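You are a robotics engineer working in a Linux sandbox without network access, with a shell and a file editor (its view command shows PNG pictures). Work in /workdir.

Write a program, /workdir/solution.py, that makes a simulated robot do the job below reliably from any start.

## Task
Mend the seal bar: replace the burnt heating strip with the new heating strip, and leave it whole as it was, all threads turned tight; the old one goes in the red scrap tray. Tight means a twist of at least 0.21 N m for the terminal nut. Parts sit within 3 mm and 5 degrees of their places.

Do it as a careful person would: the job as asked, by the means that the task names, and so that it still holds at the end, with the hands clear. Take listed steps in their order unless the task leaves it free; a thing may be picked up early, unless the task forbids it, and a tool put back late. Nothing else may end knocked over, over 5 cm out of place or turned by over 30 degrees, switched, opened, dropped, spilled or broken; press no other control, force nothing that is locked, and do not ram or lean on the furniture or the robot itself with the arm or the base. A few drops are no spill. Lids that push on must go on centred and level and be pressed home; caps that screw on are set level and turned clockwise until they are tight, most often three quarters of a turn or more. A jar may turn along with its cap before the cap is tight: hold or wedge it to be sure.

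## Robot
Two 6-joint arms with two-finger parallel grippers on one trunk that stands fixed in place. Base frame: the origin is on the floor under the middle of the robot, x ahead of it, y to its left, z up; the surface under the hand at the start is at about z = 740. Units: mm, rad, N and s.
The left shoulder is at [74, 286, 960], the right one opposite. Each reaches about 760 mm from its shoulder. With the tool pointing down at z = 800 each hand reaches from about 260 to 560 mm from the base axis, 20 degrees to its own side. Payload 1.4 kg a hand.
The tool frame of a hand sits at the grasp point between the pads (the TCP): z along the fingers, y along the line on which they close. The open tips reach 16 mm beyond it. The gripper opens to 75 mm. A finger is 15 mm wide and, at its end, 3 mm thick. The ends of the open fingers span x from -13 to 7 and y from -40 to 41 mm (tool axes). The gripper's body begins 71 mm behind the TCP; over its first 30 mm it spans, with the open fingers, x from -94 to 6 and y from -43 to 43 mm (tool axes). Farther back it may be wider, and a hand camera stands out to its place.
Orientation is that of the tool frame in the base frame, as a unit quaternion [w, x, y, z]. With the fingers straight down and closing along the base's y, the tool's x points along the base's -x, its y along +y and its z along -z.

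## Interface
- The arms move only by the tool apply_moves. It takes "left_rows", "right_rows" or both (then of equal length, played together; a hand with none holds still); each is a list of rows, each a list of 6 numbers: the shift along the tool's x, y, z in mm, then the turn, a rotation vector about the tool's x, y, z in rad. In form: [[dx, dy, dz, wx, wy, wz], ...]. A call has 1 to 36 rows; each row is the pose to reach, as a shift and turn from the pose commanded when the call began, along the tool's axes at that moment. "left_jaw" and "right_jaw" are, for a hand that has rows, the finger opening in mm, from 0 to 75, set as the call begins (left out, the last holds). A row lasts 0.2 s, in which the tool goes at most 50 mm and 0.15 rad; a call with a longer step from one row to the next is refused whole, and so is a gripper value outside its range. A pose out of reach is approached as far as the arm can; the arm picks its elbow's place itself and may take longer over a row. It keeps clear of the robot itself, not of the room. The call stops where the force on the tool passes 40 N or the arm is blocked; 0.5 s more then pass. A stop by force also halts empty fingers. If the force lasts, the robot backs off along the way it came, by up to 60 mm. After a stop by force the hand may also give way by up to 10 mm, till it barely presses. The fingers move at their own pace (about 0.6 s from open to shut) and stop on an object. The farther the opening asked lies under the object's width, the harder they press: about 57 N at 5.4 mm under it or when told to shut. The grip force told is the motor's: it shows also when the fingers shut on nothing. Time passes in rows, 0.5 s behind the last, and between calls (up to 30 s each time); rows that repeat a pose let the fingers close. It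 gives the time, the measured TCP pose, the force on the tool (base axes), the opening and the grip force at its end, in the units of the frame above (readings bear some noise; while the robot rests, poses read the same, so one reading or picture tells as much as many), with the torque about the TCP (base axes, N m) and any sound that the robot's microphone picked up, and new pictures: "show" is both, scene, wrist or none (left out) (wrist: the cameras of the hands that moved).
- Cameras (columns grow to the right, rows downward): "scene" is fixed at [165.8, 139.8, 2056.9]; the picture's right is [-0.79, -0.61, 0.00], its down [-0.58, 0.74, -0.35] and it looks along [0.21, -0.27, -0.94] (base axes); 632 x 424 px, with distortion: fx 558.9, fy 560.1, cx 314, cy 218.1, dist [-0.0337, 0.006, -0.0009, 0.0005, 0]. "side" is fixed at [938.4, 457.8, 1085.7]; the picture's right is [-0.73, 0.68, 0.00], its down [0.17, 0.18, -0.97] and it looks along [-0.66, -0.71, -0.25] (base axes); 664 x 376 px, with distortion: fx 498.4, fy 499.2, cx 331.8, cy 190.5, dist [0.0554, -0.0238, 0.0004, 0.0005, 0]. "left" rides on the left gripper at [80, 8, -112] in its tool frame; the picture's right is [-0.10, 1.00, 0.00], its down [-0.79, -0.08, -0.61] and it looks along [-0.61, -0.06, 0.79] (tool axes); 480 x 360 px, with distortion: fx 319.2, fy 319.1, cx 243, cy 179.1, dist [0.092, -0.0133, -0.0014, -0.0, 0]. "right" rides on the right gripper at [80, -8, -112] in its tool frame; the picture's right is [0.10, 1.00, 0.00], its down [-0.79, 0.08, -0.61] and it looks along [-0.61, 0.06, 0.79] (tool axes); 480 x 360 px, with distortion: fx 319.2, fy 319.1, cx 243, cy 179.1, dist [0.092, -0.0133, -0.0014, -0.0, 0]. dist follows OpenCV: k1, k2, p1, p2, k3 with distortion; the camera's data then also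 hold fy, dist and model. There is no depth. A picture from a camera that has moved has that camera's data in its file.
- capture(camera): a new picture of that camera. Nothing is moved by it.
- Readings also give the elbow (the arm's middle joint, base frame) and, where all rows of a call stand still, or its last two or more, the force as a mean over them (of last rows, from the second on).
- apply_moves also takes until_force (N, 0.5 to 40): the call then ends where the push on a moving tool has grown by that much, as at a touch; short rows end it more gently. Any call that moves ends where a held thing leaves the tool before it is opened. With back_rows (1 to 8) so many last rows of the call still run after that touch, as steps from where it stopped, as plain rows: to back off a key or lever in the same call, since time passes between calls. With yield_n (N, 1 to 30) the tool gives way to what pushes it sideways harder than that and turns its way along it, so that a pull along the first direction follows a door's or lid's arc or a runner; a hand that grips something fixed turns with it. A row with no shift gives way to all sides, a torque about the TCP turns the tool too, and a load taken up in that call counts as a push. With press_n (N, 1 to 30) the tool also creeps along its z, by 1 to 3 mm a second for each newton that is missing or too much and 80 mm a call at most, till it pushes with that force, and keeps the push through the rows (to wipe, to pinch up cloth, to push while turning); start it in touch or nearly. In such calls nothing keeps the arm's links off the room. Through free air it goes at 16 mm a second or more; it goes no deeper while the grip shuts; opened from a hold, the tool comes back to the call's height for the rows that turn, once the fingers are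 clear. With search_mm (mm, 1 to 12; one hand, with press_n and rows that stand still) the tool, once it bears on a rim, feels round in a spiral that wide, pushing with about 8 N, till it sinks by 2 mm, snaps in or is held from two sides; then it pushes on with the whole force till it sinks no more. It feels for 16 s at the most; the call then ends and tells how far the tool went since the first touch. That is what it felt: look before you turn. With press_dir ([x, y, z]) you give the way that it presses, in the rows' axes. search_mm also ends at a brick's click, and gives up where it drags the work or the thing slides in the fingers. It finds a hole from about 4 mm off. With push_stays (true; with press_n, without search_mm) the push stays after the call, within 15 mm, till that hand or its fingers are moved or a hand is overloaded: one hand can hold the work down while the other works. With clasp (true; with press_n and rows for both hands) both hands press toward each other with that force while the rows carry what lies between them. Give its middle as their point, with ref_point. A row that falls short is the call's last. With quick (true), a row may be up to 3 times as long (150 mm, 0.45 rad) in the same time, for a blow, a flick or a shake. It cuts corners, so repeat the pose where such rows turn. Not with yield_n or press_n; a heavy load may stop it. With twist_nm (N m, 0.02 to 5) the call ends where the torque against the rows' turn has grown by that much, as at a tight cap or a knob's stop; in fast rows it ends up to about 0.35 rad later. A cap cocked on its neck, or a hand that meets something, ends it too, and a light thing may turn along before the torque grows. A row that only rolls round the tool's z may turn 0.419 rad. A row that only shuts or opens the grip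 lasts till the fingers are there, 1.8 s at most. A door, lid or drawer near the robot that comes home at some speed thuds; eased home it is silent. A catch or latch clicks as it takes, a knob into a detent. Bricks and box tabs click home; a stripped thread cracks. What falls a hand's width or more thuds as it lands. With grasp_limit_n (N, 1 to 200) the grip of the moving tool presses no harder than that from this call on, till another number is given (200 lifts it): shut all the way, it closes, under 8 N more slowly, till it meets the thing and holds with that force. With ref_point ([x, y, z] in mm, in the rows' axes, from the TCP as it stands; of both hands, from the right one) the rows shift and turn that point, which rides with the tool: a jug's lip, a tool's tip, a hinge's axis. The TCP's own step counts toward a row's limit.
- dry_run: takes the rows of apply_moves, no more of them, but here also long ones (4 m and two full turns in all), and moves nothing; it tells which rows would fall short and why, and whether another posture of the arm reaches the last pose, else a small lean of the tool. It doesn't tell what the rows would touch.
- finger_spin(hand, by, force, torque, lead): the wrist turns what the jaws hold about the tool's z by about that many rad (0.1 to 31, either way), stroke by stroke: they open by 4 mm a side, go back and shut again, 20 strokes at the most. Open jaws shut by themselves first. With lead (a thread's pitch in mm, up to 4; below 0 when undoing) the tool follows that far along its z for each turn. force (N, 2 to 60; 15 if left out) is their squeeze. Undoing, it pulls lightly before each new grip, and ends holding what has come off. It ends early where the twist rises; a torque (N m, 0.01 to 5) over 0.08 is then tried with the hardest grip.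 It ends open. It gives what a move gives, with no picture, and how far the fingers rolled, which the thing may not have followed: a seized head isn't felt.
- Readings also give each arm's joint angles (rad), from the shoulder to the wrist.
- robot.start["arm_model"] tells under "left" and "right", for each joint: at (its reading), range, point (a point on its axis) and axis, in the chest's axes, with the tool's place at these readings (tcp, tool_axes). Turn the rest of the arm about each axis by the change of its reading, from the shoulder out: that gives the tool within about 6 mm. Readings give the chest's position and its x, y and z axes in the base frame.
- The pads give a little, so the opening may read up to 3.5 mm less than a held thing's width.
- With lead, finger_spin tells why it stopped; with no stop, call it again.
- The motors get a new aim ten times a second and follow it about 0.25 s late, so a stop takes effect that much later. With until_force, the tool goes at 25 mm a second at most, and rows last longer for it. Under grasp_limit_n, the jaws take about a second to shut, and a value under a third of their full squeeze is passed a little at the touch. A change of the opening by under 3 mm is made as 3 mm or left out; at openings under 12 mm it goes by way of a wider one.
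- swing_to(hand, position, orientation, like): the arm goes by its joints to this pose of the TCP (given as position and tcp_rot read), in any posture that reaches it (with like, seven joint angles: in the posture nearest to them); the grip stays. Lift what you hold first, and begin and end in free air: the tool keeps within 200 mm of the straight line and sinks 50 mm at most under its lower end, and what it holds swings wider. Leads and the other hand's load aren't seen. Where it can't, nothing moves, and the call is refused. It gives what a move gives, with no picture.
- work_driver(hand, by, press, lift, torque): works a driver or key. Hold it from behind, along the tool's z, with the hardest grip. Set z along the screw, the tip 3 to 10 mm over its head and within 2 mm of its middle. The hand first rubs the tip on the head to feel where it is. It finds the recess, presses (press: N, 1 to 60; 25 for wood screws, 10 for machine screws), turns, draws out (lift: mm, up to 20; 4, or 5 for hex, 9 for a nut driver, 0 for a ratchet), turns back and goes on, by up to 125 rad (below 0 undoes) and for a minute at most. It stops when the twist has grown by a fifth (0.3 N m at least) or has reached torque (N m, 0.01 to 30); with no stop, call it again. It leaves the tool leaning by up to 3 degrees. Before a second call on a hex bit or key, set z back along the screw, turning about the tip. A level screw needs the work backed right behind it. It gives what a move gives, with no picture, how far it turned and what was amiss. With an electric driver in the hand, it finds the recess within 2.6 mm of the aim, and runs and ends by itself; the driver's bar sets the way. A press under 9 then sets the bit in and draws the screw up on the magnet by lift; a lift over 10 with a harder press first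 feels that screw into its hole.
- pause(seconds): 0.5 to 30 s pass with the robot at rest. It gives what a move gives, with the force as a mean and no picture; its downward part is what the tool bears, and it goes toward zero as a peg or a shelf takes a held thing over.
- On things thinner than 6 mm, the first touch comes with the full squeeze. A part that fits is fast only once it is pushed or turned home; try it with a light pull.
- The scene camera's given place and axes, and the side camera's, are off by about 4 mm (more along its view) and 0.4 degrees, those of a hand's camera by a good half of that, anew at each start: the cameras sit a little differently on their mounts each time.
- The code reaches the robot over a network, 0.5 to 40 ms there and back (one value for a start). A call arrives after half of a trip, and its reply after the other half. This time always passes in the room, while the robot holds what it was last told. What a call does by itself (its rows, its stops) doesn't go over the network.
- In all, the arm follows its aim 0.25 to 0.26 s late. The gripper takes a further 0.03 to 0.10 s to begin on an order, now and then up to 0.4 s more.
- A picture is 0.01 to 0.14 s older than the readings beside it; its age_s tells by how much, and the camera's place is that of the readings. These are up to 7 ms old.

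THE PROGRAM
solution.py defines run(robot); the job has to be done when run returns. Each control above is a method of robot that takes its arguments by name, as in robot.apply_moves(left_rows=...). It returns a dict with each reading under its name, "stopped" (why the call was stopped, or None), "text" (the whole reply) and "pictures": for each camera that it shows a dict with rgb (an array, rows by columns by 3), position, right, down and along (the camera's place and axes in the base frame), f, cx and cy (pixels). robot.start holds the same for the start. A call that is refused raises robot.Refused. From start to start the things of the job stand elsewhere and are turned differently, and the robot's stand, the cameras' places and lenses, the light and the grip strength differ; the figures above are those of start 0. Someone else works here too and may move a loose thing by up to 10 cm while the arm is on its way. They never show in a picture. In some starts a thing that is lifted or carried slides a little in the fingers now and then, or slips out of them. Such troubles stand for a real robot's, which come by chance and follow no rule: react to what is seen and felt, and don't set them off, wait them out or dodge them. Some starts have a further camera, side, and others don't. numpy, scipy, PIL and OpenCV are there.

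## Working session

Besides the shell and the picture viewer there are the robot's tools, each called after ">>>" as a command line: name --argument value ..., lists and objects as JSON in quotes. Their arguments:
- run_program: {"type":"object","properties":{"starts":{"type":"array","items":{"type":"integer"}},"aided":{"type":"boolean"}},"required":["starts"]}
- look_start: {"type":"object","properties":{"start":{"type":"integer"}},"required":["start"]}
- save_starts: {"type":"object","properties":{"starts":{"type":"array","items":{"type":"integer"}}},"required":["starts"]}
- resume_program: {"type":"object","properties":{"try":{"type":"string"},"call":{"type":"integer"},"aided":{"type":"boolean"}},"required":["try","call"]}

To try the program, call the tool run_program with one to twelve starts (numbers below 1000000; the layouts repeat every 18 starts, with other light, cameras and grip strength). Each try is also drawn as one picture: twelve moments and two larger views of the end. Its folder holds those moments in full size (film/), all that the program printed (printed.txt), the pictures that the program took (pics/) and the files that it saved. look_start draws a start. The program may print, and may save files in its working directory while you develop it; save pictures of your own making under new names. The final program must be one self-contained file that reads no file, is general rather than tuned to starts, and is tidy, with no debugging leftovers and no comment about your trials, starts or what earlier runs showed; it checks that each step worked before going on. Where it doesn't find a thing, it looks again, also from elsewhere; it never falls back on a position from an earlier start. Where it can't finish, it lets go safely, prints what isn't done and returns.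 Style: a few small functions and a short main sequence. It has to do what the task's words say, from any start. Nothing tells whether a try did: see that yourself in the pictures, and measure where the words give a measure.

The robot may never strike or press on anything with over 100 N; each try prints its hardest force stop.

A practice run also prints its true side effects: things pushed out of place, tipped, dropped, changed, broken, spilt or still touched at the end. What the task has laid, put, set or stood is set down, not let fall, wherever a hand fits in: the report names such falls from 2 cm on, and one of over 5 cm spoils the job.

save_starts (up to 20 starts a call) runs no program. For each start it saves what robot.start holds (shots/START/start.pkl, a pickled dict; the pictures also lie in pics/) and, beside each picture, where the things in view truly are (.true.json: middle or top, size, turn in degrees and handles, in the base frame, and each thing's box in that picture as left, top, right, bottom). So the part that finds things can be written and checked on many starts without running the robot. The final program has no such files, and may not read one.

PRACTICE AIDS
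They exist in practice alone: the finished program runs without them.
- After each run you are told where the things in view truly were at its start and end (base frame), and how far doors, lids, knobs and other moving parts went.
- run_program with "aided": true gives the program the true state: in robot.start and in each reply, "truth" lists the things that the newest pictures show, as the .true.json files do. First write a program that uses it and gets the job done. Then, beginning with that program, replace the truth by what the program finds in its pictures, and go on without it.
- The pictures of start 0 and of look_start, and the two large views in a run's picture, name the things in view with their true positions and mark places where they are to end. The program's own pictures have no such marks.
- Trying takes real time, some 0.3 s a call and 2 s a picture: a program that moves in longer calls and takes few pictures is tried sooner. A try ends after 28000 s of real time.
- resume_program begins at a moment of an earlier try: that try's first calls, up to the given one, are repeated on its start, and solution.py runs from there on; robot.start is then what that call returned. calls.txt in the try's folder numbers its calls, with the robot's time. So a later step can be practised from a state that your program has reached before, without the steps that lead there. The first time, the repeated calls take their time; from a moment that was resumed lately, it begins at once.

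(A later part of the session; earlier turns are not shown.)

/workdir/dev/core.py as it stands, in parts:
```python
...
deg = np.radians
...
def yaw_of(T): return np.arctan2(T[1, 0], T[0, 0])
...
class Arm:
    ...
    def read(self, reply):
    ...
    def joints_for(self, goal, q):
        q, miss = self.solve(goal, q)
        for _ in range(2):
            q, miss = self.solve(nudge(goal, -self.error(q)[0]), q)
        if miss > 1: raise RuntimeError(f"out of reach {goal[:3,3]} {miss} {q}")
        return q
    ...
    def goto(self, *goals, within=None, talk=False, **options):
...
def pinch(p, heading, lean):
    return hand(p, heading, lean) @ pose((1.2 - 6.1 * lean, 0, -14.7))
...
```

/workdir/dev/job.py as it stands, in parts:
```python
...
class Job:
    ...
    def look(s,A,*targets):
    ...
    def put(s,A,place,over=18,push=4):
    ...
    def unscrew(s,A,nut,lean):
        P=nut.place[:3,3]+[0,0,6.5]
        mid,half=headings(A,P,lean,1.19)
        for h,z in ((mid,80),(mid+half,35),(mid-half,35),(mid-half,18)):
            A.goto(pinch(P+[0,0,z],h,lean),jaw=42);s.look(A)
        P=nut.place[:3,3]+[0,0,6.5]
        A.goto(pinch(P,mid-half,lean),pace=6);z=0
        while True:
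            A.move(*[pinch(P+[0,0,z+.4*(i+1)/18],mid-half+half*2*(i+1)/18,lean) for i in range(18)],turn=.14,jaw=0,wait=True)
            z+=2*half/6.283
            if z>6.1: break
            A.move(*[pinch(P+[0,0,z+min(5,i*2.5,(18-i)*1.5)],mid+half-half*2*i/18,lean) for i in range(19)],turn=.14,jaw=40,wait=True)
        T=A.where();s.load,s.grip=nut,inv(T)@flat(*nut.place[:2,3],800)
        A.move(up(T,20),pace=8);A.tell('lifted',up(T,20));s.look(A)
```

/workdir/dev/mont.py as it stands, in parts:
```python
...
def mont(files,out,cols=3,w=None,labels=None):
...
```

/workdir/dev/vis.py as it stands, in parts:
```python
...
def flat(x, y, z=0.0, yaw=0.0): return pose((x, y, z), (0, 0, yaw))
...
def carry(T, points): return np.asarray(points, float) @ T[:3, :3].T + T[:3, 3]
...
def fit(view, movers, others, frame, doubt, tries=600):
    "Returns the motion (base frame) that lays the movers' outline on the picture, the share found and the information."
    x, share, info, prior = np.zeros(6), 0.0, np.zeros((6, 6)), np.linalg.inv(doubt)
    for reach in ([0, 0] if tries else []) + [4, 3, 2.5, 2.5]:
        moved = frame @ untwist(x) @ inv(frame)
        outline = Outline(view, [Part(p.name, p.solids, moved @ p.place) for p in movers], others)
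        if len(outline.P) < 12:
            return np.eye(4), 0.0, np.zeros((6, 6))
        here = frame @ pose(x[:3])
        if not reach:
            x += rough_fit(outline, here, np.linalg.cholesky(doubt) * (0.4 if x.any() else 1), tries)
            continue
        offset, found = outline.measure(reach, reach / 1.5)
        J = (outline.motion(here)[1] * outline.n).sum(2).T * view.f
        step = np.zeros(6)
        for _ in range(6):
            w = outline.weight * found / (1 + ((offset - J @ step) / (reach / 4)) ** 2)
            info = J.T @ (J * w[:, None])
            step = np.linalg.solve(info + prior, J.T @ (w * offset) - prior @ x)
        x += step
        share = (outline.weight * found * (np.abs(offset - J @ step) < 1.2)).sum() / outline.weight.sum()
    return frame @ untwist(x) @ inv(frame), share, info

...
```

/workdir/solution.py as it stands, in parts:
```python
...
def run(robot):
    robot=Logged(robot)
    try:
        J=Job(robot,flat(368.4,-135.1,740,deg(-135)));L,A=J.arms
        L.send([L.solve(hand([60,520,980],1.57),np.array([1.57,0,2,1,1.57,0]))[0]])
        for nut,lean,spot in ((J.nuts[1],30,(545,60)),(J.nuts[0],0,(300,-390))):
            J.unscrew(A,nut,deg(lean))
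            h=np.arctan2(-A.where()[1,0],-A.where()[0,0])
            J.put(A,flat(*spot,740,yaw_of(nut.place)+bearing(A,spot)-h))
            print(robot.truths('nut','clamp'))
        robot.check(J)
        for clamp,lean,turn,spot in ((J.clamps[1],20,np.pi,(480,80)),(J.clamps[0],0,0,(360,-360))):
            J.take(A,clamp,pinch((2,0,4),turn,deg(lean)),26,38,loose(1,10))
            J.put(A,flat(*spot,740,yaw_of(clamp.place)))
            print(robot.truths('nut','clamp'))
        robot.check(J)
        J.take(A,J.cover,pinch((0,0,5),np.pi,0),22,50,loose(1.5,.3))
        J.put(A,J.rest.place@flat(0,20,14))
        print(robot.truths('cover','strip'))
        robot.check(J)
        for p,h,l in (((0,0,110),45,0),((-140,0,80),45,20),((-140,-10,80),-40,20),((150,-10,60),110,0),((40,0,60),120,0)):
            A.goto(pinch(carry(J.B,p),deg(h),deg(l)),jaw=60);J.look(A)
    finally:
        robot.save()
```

View /workdir/view/lay_a.png

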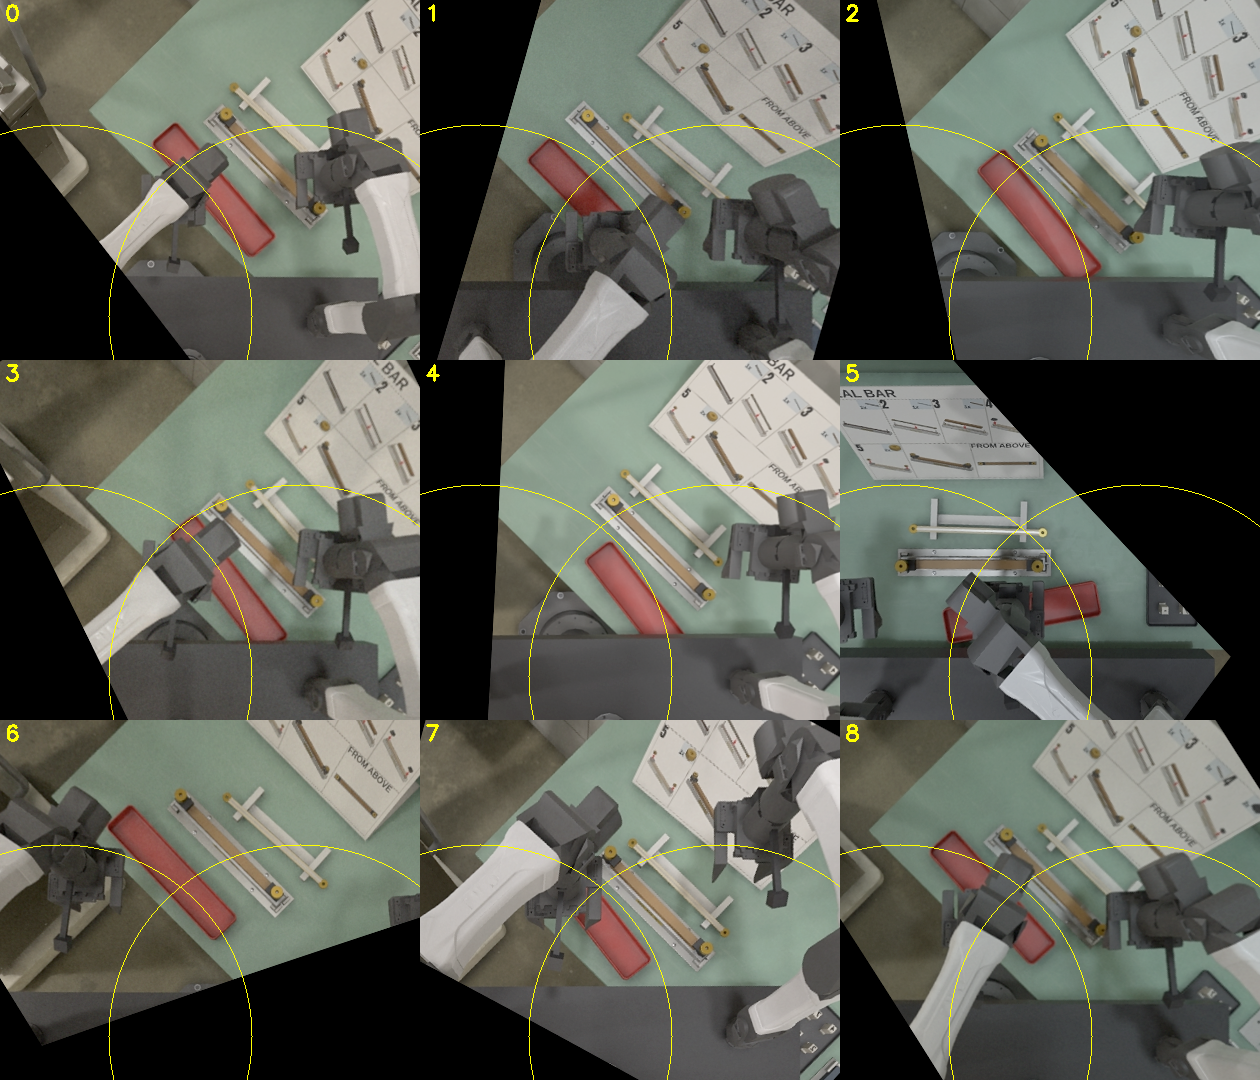

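View /workdir/start0/pics/000_side.png

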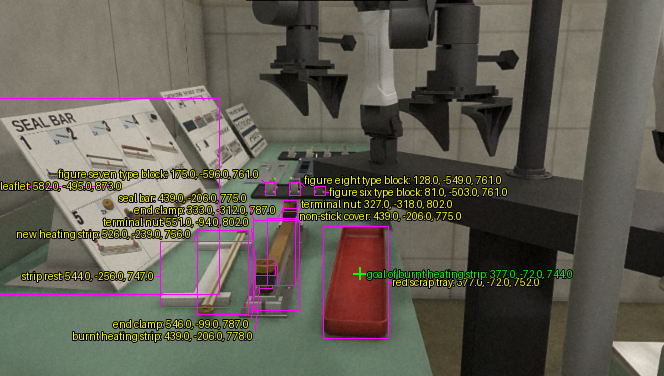

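View /workdir/view/lay_b.png

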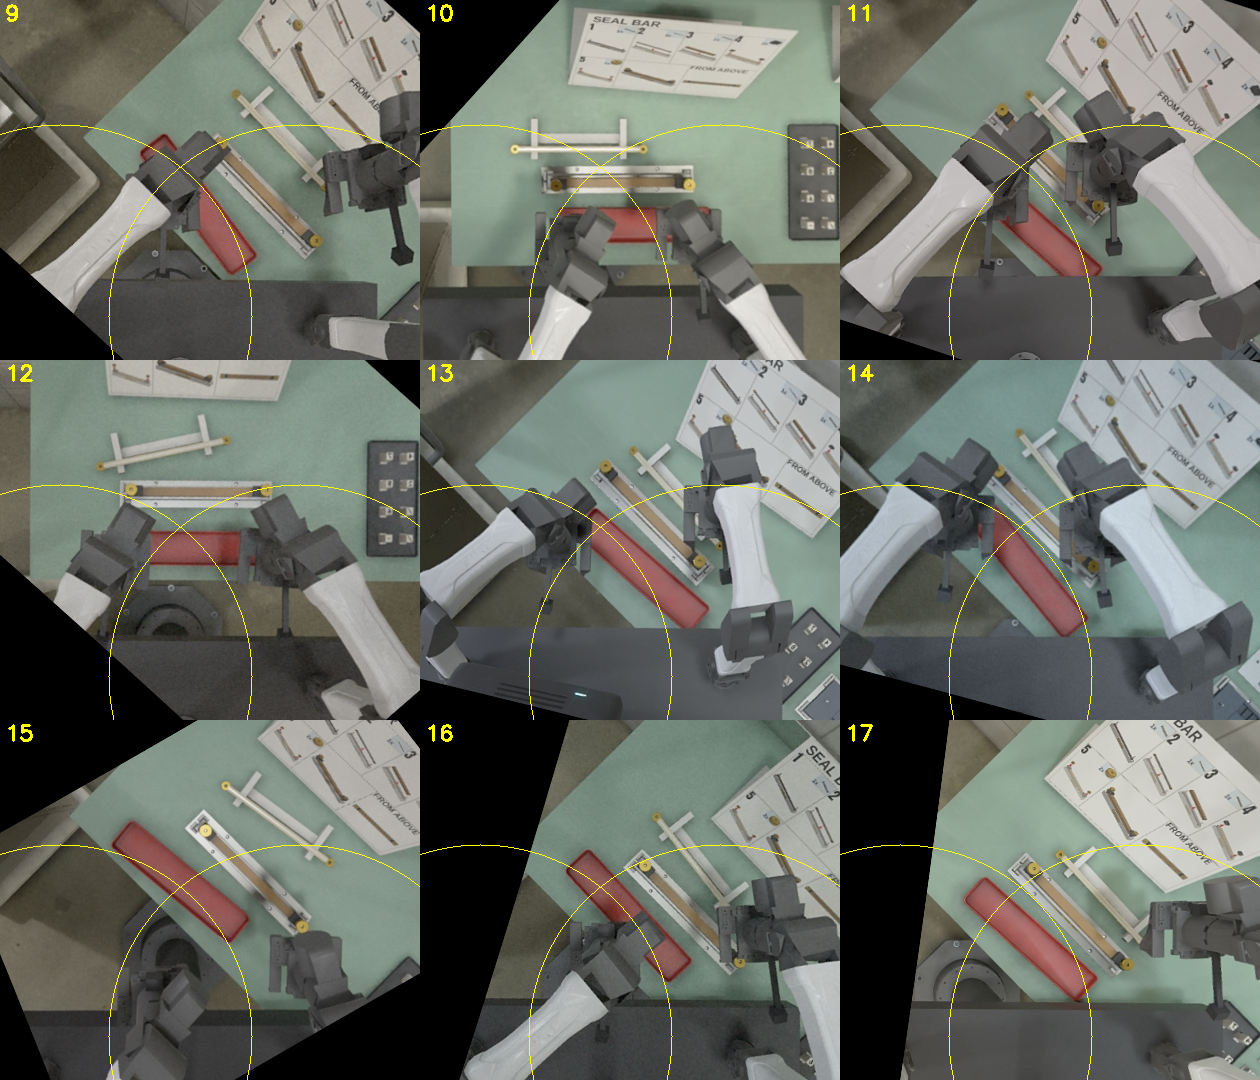

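```bash
cd /workdir && cat dev/mont.py && python dev/mont.py view/m1.png 2 800 runs/012_start4/ov_003.png runs/012_start4/ov_005.png runs/012_start4/ov_009.png runs/012_start4/ov_043.png
```

```text
import sys,cv2,numpy as np
def mont(files,out,cols=3,w=None,labels=None):
    ims=[cv2.imread(f) if isinstance(f,str) else f for f in files]
    if w: ims=[cv2.resize(i,(w,int(i.shape[0]*w/i.shape[1])),interpolation=cv2.INTER_CUBIC if w>i.shape[1] else cv2.INTER_AREA) for i in ims]
    H=max(i.shape[0] for i in ims);W=max(i.shape[1] for i in ims)
    rows=(len(ims)+cols-1)//cols
    M=np.zeros((rows*H,cols*W,3),np.uint8)
    for k,i in enumerate(ims):
        r,c=divmod(k,cols); M[r*H:r*H+i.shape[0],c*W:c*W+i.shape[1]]=i
        l=labels[k] if labels else (files[k][-30:] if isinstance(files[k],str) else str(k))
        cv2.putText(M,l,(c*W+3,r*H+14),0,0.45,(0,255,255),1)
    cv2.imwrite(out,M)
if __name__=='__main__':
    mont(sys.argv[4:],sys.argv[1],int(sys.argv[2]),int(sys.argv[3]) or None)
```

View /workdir/view/m1.png

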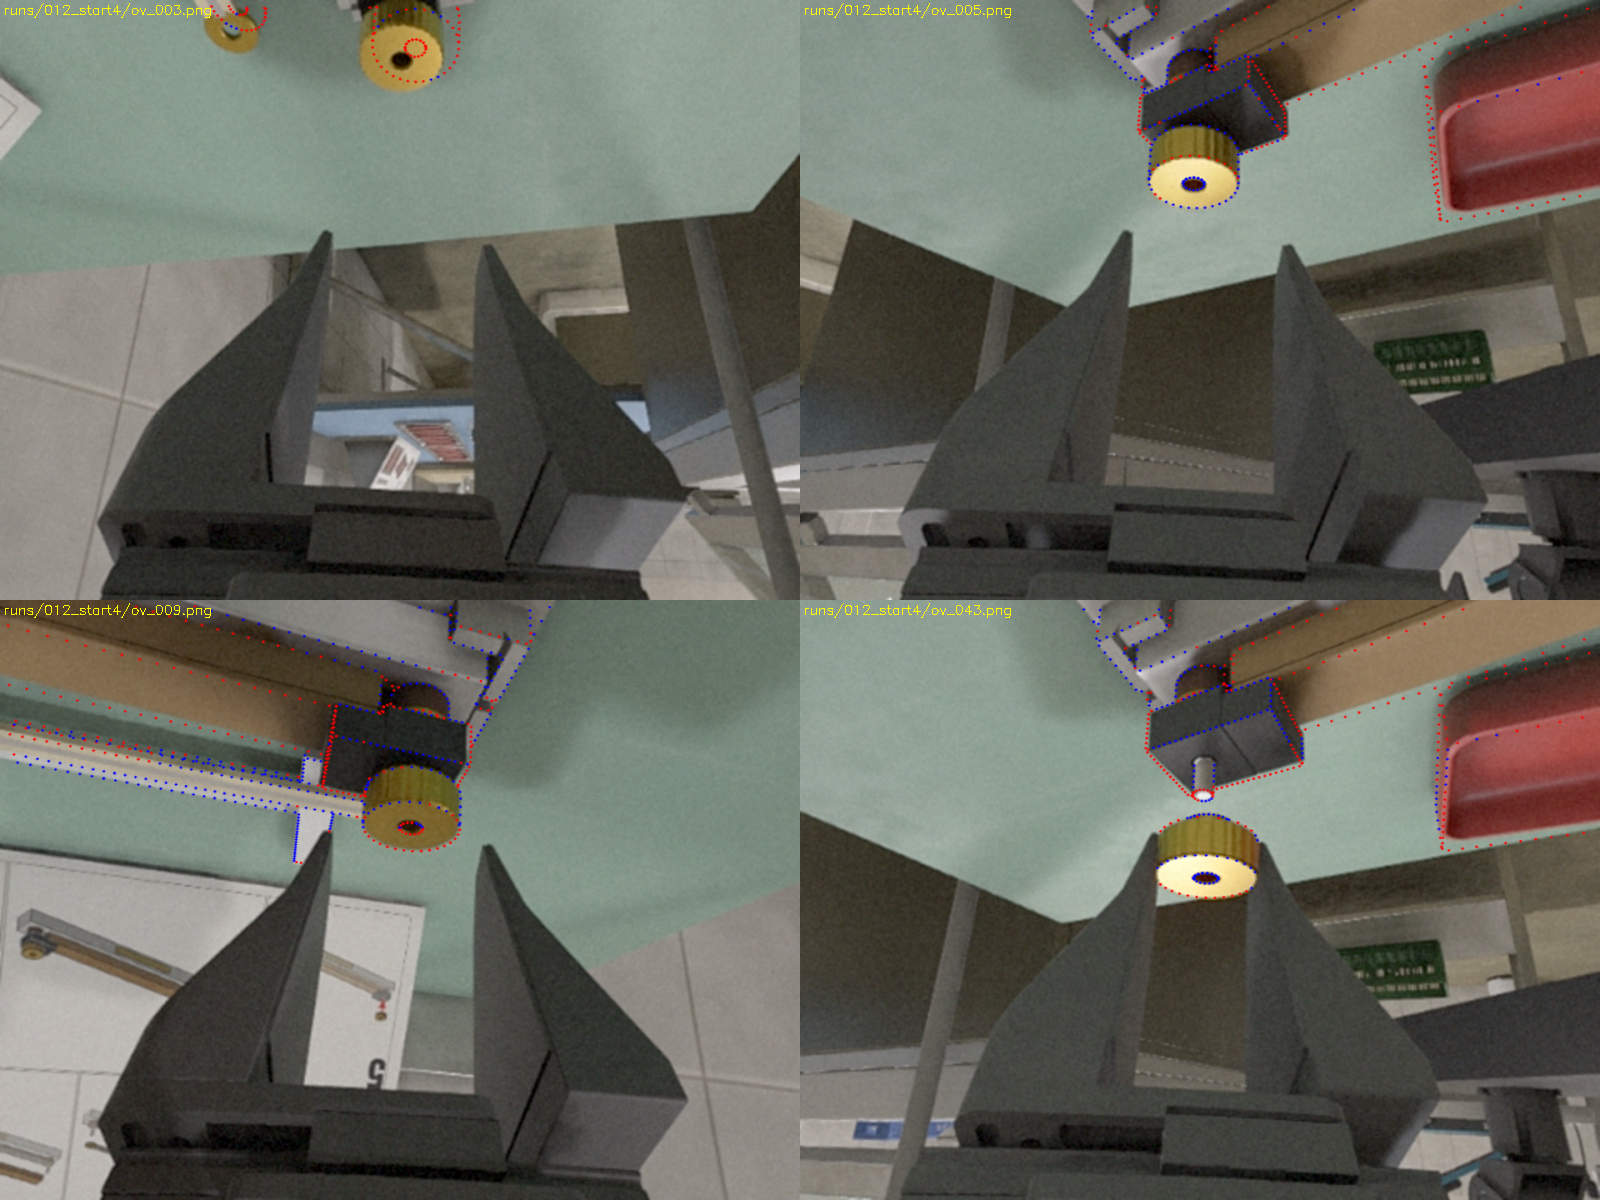

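```bash
cd /workdir && python - <<'E'
import re
s=open('dev/core.py').read()
s=s.replace("if miss > 1: raise","if miss > 25: raise")
open('dev/core.py','w').write(s)
s=open('dev/vis.py').read()
s=s.replace("if len(outline.P) < 12:\n            return","if outline.weight.sum() < 12:\n            return")
open('dev/vis.py','w').write(s)
s=open('solution.py').read()
s=s.replace("(545,60)","(400,-390)").replace("(480,80)","(330,-430)").replace("(360,-360)","(350,-370)").replace("(300,-390)","(290,-380)")
s=s.replace("        for nut,lean,spot","        A.goto(pinch(carry(J.B,(0,40,150)),deg(45),0),jaw=42);J.look(A)\n        A.goto(pinch(carry(J.B,(-100,0,120)),deg(45),0));J.look(A)\n        for nut,lean,spot")
s=s.replace("(J.nuts[1],30,","(J.nuts[1],20,")
s=s.replace("J.put(A,flat(*spot,740,yaw_of(clamp.place)))","J.put(A,flat(*spot,740,yaw_of(clamp.place)-deg(45)))")
open('solution.py','w').write(s)
s=open('dev/job.py').read()
s=s.replace("((mid,80),(mid+half,35)","((mid+half,35)")
open('dev/job.py','w').write(s)
E
cat solution.py
```

```text
import sys,os,time
sys.path.insert(0,'/workdir/dev')
from job import *
def run(robot):
    robot=Logged(robot)
    try:
        J=Job(robot,flat(368.4,-135.1,740,deg(-135)));L,A=J.arms
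        L.send([L.solve(hand([60,520,980],1.57),np.array([1.57,0,2,1,1.57,0]))[0]])
        A.goto(pinch(carry(J.B,(0,40,150)),deg(45),0),jaw=42);J.look(A)
        A.goto(pinch(carry(J.B,(-100,0,120)),deg(45),0));J.look(A)
        for nut,lean,spot in ((J.nuts[1],20,(400,-390)),(J.nuts[0],0,(290,-380))):
            J.unscrew(A,nut,deg(lean))
            h=np.arctan2(-A.where()[1,0],-A.where()[0,0])
            J.put(A,flat(*spot,740,yaw_of(nut.place)+bearing(A,spot)-h))
            print(robot.truths('nut','clamp'))
        robot.check(J)
        for clamp,lean,turn,spot in ((J.clamps[1],20,np.pi,(330,-430)),(J.clamps[0],0,0,(350,-370))):
            J.take(A,clamp,pinch((2,0,4),turn,deg(lean)),26,38,loose(1,10))
            J.put(A,flat(*spot,740,yaw_of(clamp.place)-deg(45)))
            print(robot.truths('nut','clamp'))
        robot.check(J)
        J.take(A,J.cover,pinch((0,0,5),np.pi,0),22,50,loose(1.5,.3))
        J.put(A,J.rest.place@flat(0,20,14))
        print(robot.truths('cover','strip'))
        robot.check(J)
        for p,h,l in (((0,0,110),45,0),((-140,0,80),45,20),((-140,-10,80),-40,20),((150,-10,60),110,0),((40,0,60),120,0)):
            A.goto(pinch(carry(J.B,p),deg(h),deg(l)),jaw=60);J.look(A)
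    finally:
        robot.save()
```

>>> run_program --starts '[4]' --aided true

```text
start 4: the program ran to its end; ended at 406 s after 154 calls; force stops 0; side effects: none; picture: runs/013_start4/film.png
truly, at the start (base frame, mm): new heating strip middle [443.0, -176.0, 756.0], turned -134.0 degrees; non-stick cover middle [368.0, -135.0, 775.0], turned -135.0 degrees; end clamp middle [475.0, -29.0, 787.0], turned -135.0 degrees; end clamp middle [262.0, -242.0, 787.0], turned 45.0 degrees; terminal nut middle [480.0, -23.0, 802.0], turned -135.0 degrees; terminal nut middle [257.0, -247.0, 802.0], turned -135.0 degrees; scrap top [215.0, -108.0, 744.0], turned -142.0 degrees; seal bar middle [368.0, -135.0, 775.0], turned -135.0 degrees; red scrap tray middle [215.0, -108.0, 752.0], turned -142.0 degrees; strip rest middle [461.0, -194.0, 747.0], turned -134.0 degrees; leaflet middle [606.0, -345.0, 873.0], turned -132.0 degrees; figure seven type block middle [104.0, -525.0, 761.0], turned -135.0 degrees; type tray middle [16.0, -473.0, 746.0], turned -135.0 degrees; figure two type block middle [22.0, -514.0, 761.0], turned -135.0 degrees; figure four type block middle [68.0, -561.0, 761.0], turned -135.0 degrees
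truly, at the end (base frame, mm): new heating strip middle [443.0, -176.0, 756.0], turned -134.0 degrees; non-stick cover middle [480.0, -206.0, 762.0], turned -134.0 degrees; end clamp middle [327.0, -424.0, 747.0], turned -177.0 degrees; end clamp middle [356.0, -367.0, 747.0], turned -1.0 degrees; terminal nut middle [399.0, -386.0, 748.0], turned 144.0 degrees; terminal nut middle [292.0, -377.0, 748.0], turned 156.0 degrees; burnt heating strip middle [369.0, -136.0, 778.0], turned -135.0 degrees; scrap top [215.0, -108.0, 744.0], turned -142.0 degrees; seal bar middle [369.0, -136.0, 775.0], turned -135.0 degrees; strip rest middle [461.0, -194.0, 747.0], turned -134.0 degrees; red scrap tray middle [215.0, -108.0, 752.0], turned -142.0 degrees; leaflet middle [606.0, -345.0, 873.0], turned -132.0 degrees; figure seven type block middle [104.0, -525.0, 761.0], turned -135.0 degrees
 cover  0.70 surprise [-1.2  1.5  0.3] [ 0.1 -0.   0.1] moved [ 1.1 -1.3 -0.2] [-0.   0.  -0.1]
look 133
   jig    0.92 surprise [ 1.  -1.1 -0. ] [-0.2 -0.2 -0.2]
   bar    0.00 surprise [0. 0. 0.] [0. 0. 0.] moved [0. 0. 0.] [0. 0. 0.]
   cover  0.71 surprise [0.2 0.1 0.7] [ 0.  -0.1  0. ] moved [-0.3  0.  -0.6] [-0.   0.1  0. ]
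at         n=134 t=382 [ 0.3  0.3 -0.1] [-0.   0.1  0. ] F [-0.3  0.1  0.4] M [-0.05  0.    0.  ] jaw 37.4 0.1
shut       n=135 t=383 [-0.7  0.9 -1.1] [0.3 0.2 0. ] F [ 0.9 -0.1  2.5] M [ 0.04 -0.04  0.  ] jaw 21.0 50.3
lifted     n=136 t=385 [-0.5  0.5 -1.5] [0.1 0.1 0.1] F [ 0.5 -0.1 -1.7] M [ 0.06 -0.03  0.01] jaw 21.0 50.1
look 137
   jig    0.98 surprise [ 0.3 -1.1 -0.8] [-0.2 -0.1 -0.3]
   bar    0.00 surprise [0. 0. 0.] [0. 0. 0.] moved [0. 0. 0.] [0. 0. 0.]
   in hand 0.75 [-0.  -0.1  0.7] [-0.  -2.   0.2] tilt [-1.1 -1.6]
look 139
   jig    0.85 surprise [ 2.  -2.  -0.6] [-0.4 -0.4  0.1]
   bar    0.83 surprise [-0.2  1.1  1.6] [ 0.1 -0.   0. ] moved [-0.1 -0.  -0.5] [ 0.1  0.1 -0. ]
   in hand 0.74 [-0.   0.2  1. ] [ 0.2  1.  -0.2] tilt [0.  0.7]
down       n=140 t=389 [ 3.   0.6 -2.4] [ 0.1 -0.3 -0. ] F [1.2 0.5 2.2] M [ 0.1  -0.09 -0.01] jaw 21.0 50.1
look 143
   jig    0.79 surprise [ 0.6 -0.7  0.3] [-0.2 -0.2 -0.1]
   bar    0.54 surprise [-0.2 -0.3 -1.7] [ 0.   0.1 -0. ] moved [ 0.1 -0.1  0.7] [-0.1 -0.  -0. ]
   cover  0.60 surprise [-3.   2.8 -0.9] [ 0.   0.2 -0. ] moved [ 2.4 -1.9  0.4] [ 0.1 -0.1  0.1]
[('new heati', [443.0, -176.0, 756.0], -134.0, 0), ('non-stick', [480.0, -206.0, 762.0], -134.0, 0), ('burnt hea', [369.0, -136.0, 778.0], -135.0, 0), ('strip res', [461.0, -194.0, 747.0], -134.0, 0)]
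checkpoint 144
look 146
   jig    0.96 surprise [-0.5 -0.5 -0.4] [-0.1  0.1  0.1]
   bar    0.34 surprise [-0.1 -0.1  0.1] [ 0.  0. -0.] moved [ 0.2  0.  -0.1] [-0. -0.  0.]
look 148
   jig    0.91 surprise [ 0.3 -1.3 -0.1] [-0.1  0.   0.1]
   bar    0.40 surprise [-0.4 -0.2  0.1] [-0.1  0.   0.2] moved [ 0.2  0.6 -0.3] [ 0.1 -0.  -0.2]
look 150
   jig    0.75 surprise [-1.1 -0.1  1.2] [ 0.1  0.2 -0.1]
   bar    0.57 surprise [ 0.2  0.3 -0.9] [-0.2 -0.3 -0. ] moved [-0.4  0.2  0.4] [ 0.2  0.2 -0. ]
look 152
   jig    0.92 surprise [ 2.3 -2.3  0.9] [-0.5 -0.6 -0. ]
   bar    0.45 surprise [-0.8 -0.4 -0.2] [ 0.1  0.2 -0.4] moved [-0.1  0.5  0.1] [-0.  -0.1  0.2]
look 154
   jig    0.71 surprise [ 2.9 -0.8  3.8] [-0.4 -0.4 -0. ]
   bar    0.53 surprise [-0.8 -0.7 -2.1] [0.8 0.8 0.2] moved [0.9 0.1 1.1] [-0.4 -0.4 -0.1]
```

```bash
cd /workdir && head -120 runs/013_start4/printed.txt | cut -c1-150 | grep -v "0.00 surp" && R=runs/013_start4 && python dev/mont.py view/m1.png 2 800 $R/ov_137.png $R/ov_146.png $R/ov_148.png $R/ov_150.png $R/ov_152.png $R/ov_154.png
```

```text
look 3
fingers [-2.61  0.96  1.27  0.   -0.   -0.  ] 0.8
   jig    1.00 surprise [-3.3  2.6  2.8] [ 0.1 -0.2 -4.7]
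look 5
   jig    0.89 surprise [-1.6 -2.  -2.5] [0.4 0.1 0. ]
look 7
   jig    0.72 surprise [-0.1 -3.1 -2. ] [-0.5 -0.  -0.2]
   bar    0.54 surprise [-0.2 -1.1  0.4] [ 0.3 -0.2  0.3] moved [-0.6  0.8  0.3] [-0.3  0.1 -0.2]
look 9
   jig    0.88 surprise [-2.9  2.4 -0.9] [ 0.6 -0.5  0.4]
   bar    0.78 surprise [-1.8  0.5  0.1] [ 0.2 -0.9 -0.8] moved [ 0.8 -0.9  0.4] [-0.1  0.3  0.3]
look 11
   jig    0.82 surprise [-0.1 -0.6  0.5] [ 0.1 -0.2  0.2]
   bar    0.76 surprise [-0.4  0.3  0.3] [ 0.  -0.3 -0.3] moved [ 0.3 -0.4 -0. ] [0.  0.2 0.1]
lifted     n=44 t=164 [ 0.7  0.4 -0.1] [-0.  0.  0.] F [ 5.3  3.6 -1.2] M [-0.03  0.   -0.01] jaw 26.6 50.0
look 45
   jig    0.72 surprise [ 0.6 -0.9  0.7] [-0.2 -0.1 -0.2]
   bar    0.61 surprise [-0.  -0.3  0.6] [-0.   0.   0.1] moved [-0.2  0.5 -0.4] [-0.  -0.  -0.1]
   in hand 0.66 [-0.5  0.5  1. ] [ 0.4  0.  -0. ] tilt [-0.5  0. ]
look 47
   in hand 0.84 [-0.5  0.3  1.4] [-0.1  1.6  0. ] tilt [ 2.1 -0.6]
down       n=48 t=170 [-2.2 -0.  -1.6] [ 0.1  0.7 -0.2] F [-1.7  0.1  4.7] M [0.01 0.05 0.03] jaw 26.6 49.9
look 51
   nut    0.75 surprise [0.4 1.  2.9] [ 0.1 -0.6 -0. ] moved [ 0.3 -0.7 -0.4] [-0.1  0.2  0. ]
[('end clamp', [476.0, -29.0, 787.0], -135.0, 0), ('end clamp', [263.0, -242.0, 787.0], 45.0, 0), ('terminal ', [399.0, -386.0, 748.0], 144.0, 0), ('t
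look 54
   jig    0.93 surprise [ 1.5 -1.3  1.9] [-0.4 -0.2  0.2]
   bar    0.36 surprise [-3.   2.5  0.2] [-0.2  0.2 -0.1] moved [ 3.2 -1.9  0.5] [ 0.2 -0.2  0.1]
look 56
   jig    0.87 surprise [1.9 3.2 1.8] [ 1.4 -0.2  0. ]
   bar    0.68 surprise [-0.1 -0.1  0.1] [0.1 0.1 0. ] moved [ 0.2 -0.3 -0.2] [-0.1 -0.1 -0. ]
look 58
   jig    0.81 surprise [0.9 0.4 0.3] [ 0.2  0.3 -0.1]
   bar    0.68 surprise [ 0.5 -0.2  0.2] [ 0.1  0.  -0. ] moved [-0.1 -0.2 -0.3] [-0.1 -0.  -0. ]
lifted     n=91 t=334 [1.1 0.6 0.8] [ 0.1 -0.1  0.2] F [ 0.9  0.4 -1.9] M [ 0.04 -0.03  0.02] jaw 26.8 50.1
look 92
   jig    0.94 surprise [ 0.3 -1.3  0.3] [-0.3 -0.2  0.1]
   bar    0.33 surprise [-2.7  2.1  0.1] [0.  0.2 0. ] moved [ 3.1 -2.2  0.2] [-0.  -0.2 -0. ]
   in hand 0.65 [-1.9  0.2 -1.1] [-0.1 -0.5  0. ] tilt [-0.2 -0.3]
look 94
   jig    0.81 surprise [0.4 1.1 0.3] [ 0.2 -0.1  0. ]
   in hand 0.57 [-0.4  0.2  0.8] [ 0.2 -0.5 -0. ] tilt [-0.5  0.4]
down       n=95 t=340 [-0.3 -0.3 -1.5] [-0.1 -0.1 -0.2] F [-0.1 -0.9  3.9] M [-0.03 -0.04 -0.04] jaw 26.8 50.1
look 98
   jig    0.96 surprise [ 0.3 -0.2  0.1] [-0.1 -0.1  0. ]
   nut    0.64 surprise [0.7 0.9 0.5] [ 0.1 -0.1  0. ] moved [-0.5 -0.7 -0.3] [-0.1  0.  -0. ]
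[('end clamp', [476.0, -30.0, 787.0], -134.0, 0), ('end clamp', [263.0, -243.0, 787.0], 45.0, 0), ('terminal ', [399.0, -386.0, 748.0], 144.0, 0), ('t
checkpoint 99
look 101
   jig    0.85 surprise [-2.3 -0.1 -1.1] [-0.1  0.4  0.5]
   clamp  0.56 surprise [-0.5  1.1  0.7] [ 0.  -0.  -0.7] moved [ 0.4 -0.5 -0.3] [ 0.  -0.   0.7]
look 103
   jig    0.84 surprise [ 1.4 -3.5 -0.3] [-0.2 -0.1  0.2]
   bar    0.41 surprise [ 0.  -0.5 -0.1] [-0.1  0.  -0.1] moved [ 0.1  0.4 -0.1] [ 0.1 -0.   0.1]
   clamp  0.75 surprise [ 0.2 -0.1  0.5] [ 0.1 -0.  -0.5] moved [-0.2  0.3 -0.2] [-0.   0.   0.5]
at         n=104 t=350 [ 0.3  0.3 -1.1] [ 0.  -0.1  0.2] F [3.  2.1 0.9] M [-0.07  0.07 -0.09] jaw 41.9 0.1
shut       n=105 t=351 [-0.9  0.3 -2.9] [-0.1  0.2  0.4] F [ 0.9 -0.2  0.6] M [-0.04 -0.02  0.  ] jaw 25.5 49.9
lifted     n=106 t=352 [ 0.7  0.7 -0. ] [ 0.  -0.1  0.1] F [ 2.7  2.4 -1. ] M [ 0.02 -0.04  0.05] jaw 25.5 49.5
look 107
   jig    0.86 surprise [-0.5 -1.1 -1.2] [-0.1  0.2  0.1]
   bar    0.35 surprise [-2.4  2.2 -0.4] [0.1 0.2 0. ] moved [ 2.7 -2.2  0.2] [-0.1 -0.2 -0. ]
   in hand 0.95 [-1.1  0.3  0.5] [ 0.3  0.3 -0.1] tilt [0.2 0.7]
look 109
   in hand 0.87 [ 0.4 -0.1 -0.4] [0.1 0.6 0. ] tilt [ 1. -0.]
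down       n=110 t=358 [-1.1  0.1  4.1] [0.1 0.4 0.1] F [-4.6  2.8 11.1] M [-0.1  -0.04 -0.05] jaw 25.5 50.2
look 113
   clamp  0.74 surprise [-1.  -0.6 -1. ] [ 0.1  0.2 -0.7] moved [0.1 0.5 0.2] [-0.1  0.   0.7]
[('end clamp', [327.0, -424.0, 747.0], -177.0, 0), ('end clamp', [263.0, -243.0, 787.0], 45.0, 0), ('terminal ', [399.0, -386.0, 748.0], 144.0, 0), ('
look 116
   jig    0.93 surprise [-0.7  0.1 -1.5] [0.2 0.2 0.1]
   bar    0.75 surprise [ 0.4 -0.3  0.2] [-0.1  0.   0. ] moved [-0.   0.1  0. ] [ 0. -0. -0.]
   clamp  0.81 surprise [-1.3 -0.2 -0.1] [0.  0.1 0.4] moved [ 0.9  0.1 -0. ] [-0.  -0.  -0.4]
look 118
   jig    0.85 surprise [ 0.4 -0.8  0. ] [-0.1 -0.1 -0.1]
   bar    0.65 surprise [ 0.6 -0.4  0.1] [0.1 0.1 0. ] moved [-0.2  0.2 -0.1] [-0.1 -0.1 -0. ]
   clamp  0.82 surprise [-0.5 -0.4  0.2] [ 0.  0. -0.] moved [ 0.3  0.4 -0.2] [-0.  0.  0.]
at         n=119 t=367 [-0.5 -0.3 -0.3] [-0.   0.1 -0.2] F [0.5 0.5 1.9] M [-0.04  0.04  0.02] jaw 42.4 0.1
shut       n=120 t=368 [-0.5  0.  -0.3] [ 0.1  0.1 -0.2] F [1.7 0.1 2.7] M [ 0.04 -0.03 -0.01] jaw 25.3 49.9
lifted     n=121 t=369 [1.1 0.2 0.9] [-0.  -0.1  0.1] F [-0.9  0.1 -1. ] M [ 0.03 -0.03  0.03] jaw 25.3 50.1
look 122
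   jig    0.88 surprise [ 0.4  0.4 -0.4] [ 0.1 -0.1 -0.1]
   bar    0.66 surprise [0.1 0.1 0.1] [ 0. -0. -0.] moved [-0.2  0.  -0.1] [-0.  0.  0.]
   in hand 0.74 [-0.3  0.1  0.5] [0.3 0.5 0. ] tilt [0.  0.4]
look 124
   in hand 0.95 [-0.2  0.1  0.4] [ 0.1 -0.3  0. ] tilt [-0.6  0.4]
down       n=125 t=374 [-1.7  0.5 -1.4] [-0.2  0.2 -0.1] F [-2.1 -1.1  4.9] M [0.02 0.01 0.03] jaw 25.3 49.7
look 128
   clamp  0.71 surprise [2.6 1.2 0.1] [ 0.2 -0.2  0.1] moved [-1.6 -0.9  0.2] [-0.1  0.  -0.1]
[('end clamp', [327.0, -424.0, 747.0], -177.0, 0), ('end clamp', [356.0, -367.0, 747.0], -1.0, 0), ('terminal ', [399.0, -386.0, 748.0], 144.0, 0), ('
checkpoint 129
look 131
   jig    0.92 surprise [-0.1  0.9 -0.9] [0.2 0.1 0.2]
   cover  0.70 surprise [-1.2  1.5  0.3] [ 0.1 -0.   0.1] moved [ 1.1 -1.3 -0.2] [-0.   0.  -0.1]
look 133
   jig    0.92 surprise [ 1.  -1.1 -0. ] [-0.2 -0.2 -0.2]
   cover  0.71 surprise [0.2 0.1 0.7] [ 0.  -0.1  0. ] moved [-0.3  0.  -0.6] [-0.   0.1  0. ]
at         n=134 t=382 [ 0.3  0.3 -0.1] [-0.   0.1  0. ] F [-0.3  0.1  0.4] M [-0.05  0.    0.  ] jaw 37.4 0.1
shut       n=135 t=383 [-0.7  0.9 -1.1] [0.3 0.2 0. ] F [ 0.9 -0.1  2.5] M [ 0.04 -0.04  0.  ] jaw 21.0 50.3
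lifted     n=136 t=385 [-0.5  0.5 -1.5] [0.1 0.1 0.1] F [ 0.5 -0.1 -1.7] M [ 0.06 -0.03  0.01] jaw 21.0 50.1
look 137
   jig    0.98 surprise [ 0.3 -1.1 -0.8] [-0.2 -0.1 -0.3]
```

View /workdir/view/m1.png

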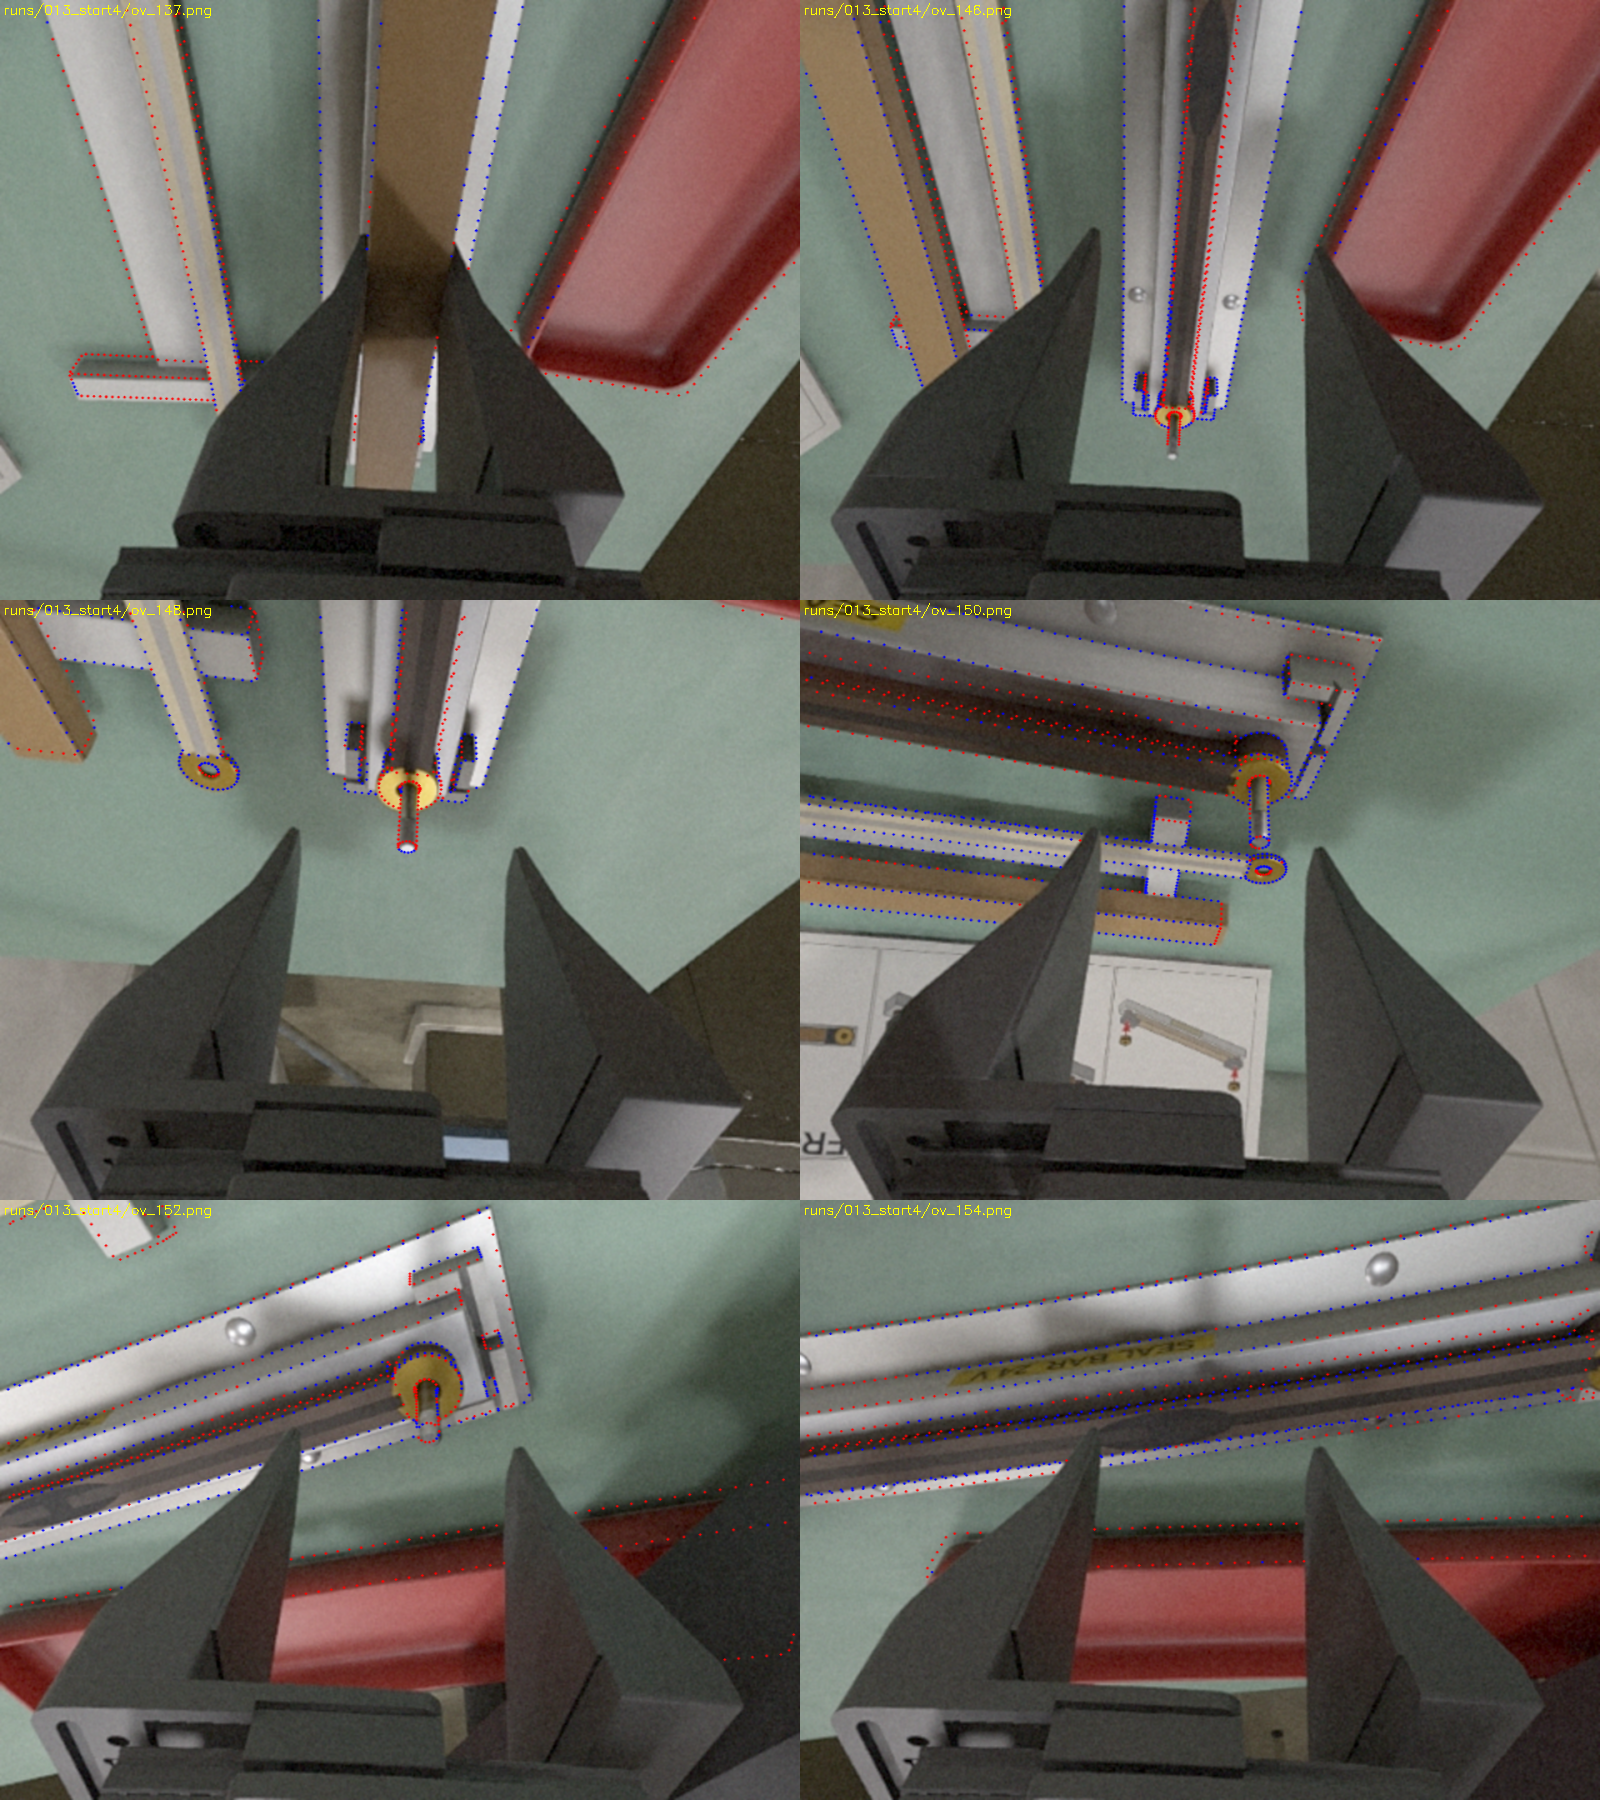

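```bash
cd /workdir && python - <<'E'
import pickle,cv2,numpy as np,sys
sys.path.insert(0,'dev')
from mont import mont
L=pickle.load(open('runs/013_start4/log.pkl','rb'))
P={l.get('n'):l['r']['pictures']['right']['rgb'] for l in L if l['call']=='capture'}
def z(n,x,y,w=130,h=100,g=.55):
    im=P[n][y:y+h,x:x+w,::-1]; im=(255*(im/255)**g).astype(np.uint8)
    return cv2.resize(im,None,fx=6,fy=6,interpolation=cv2.INTER_CUBIC)
mont([z(148,180,70),z(150,190,60),z(152,200,55),z(154,170,70),z(148,70,40),z(150,10,20)],'view/m1.png',2,labels=list('abcdef'))
E
```

```text
(no output)
```

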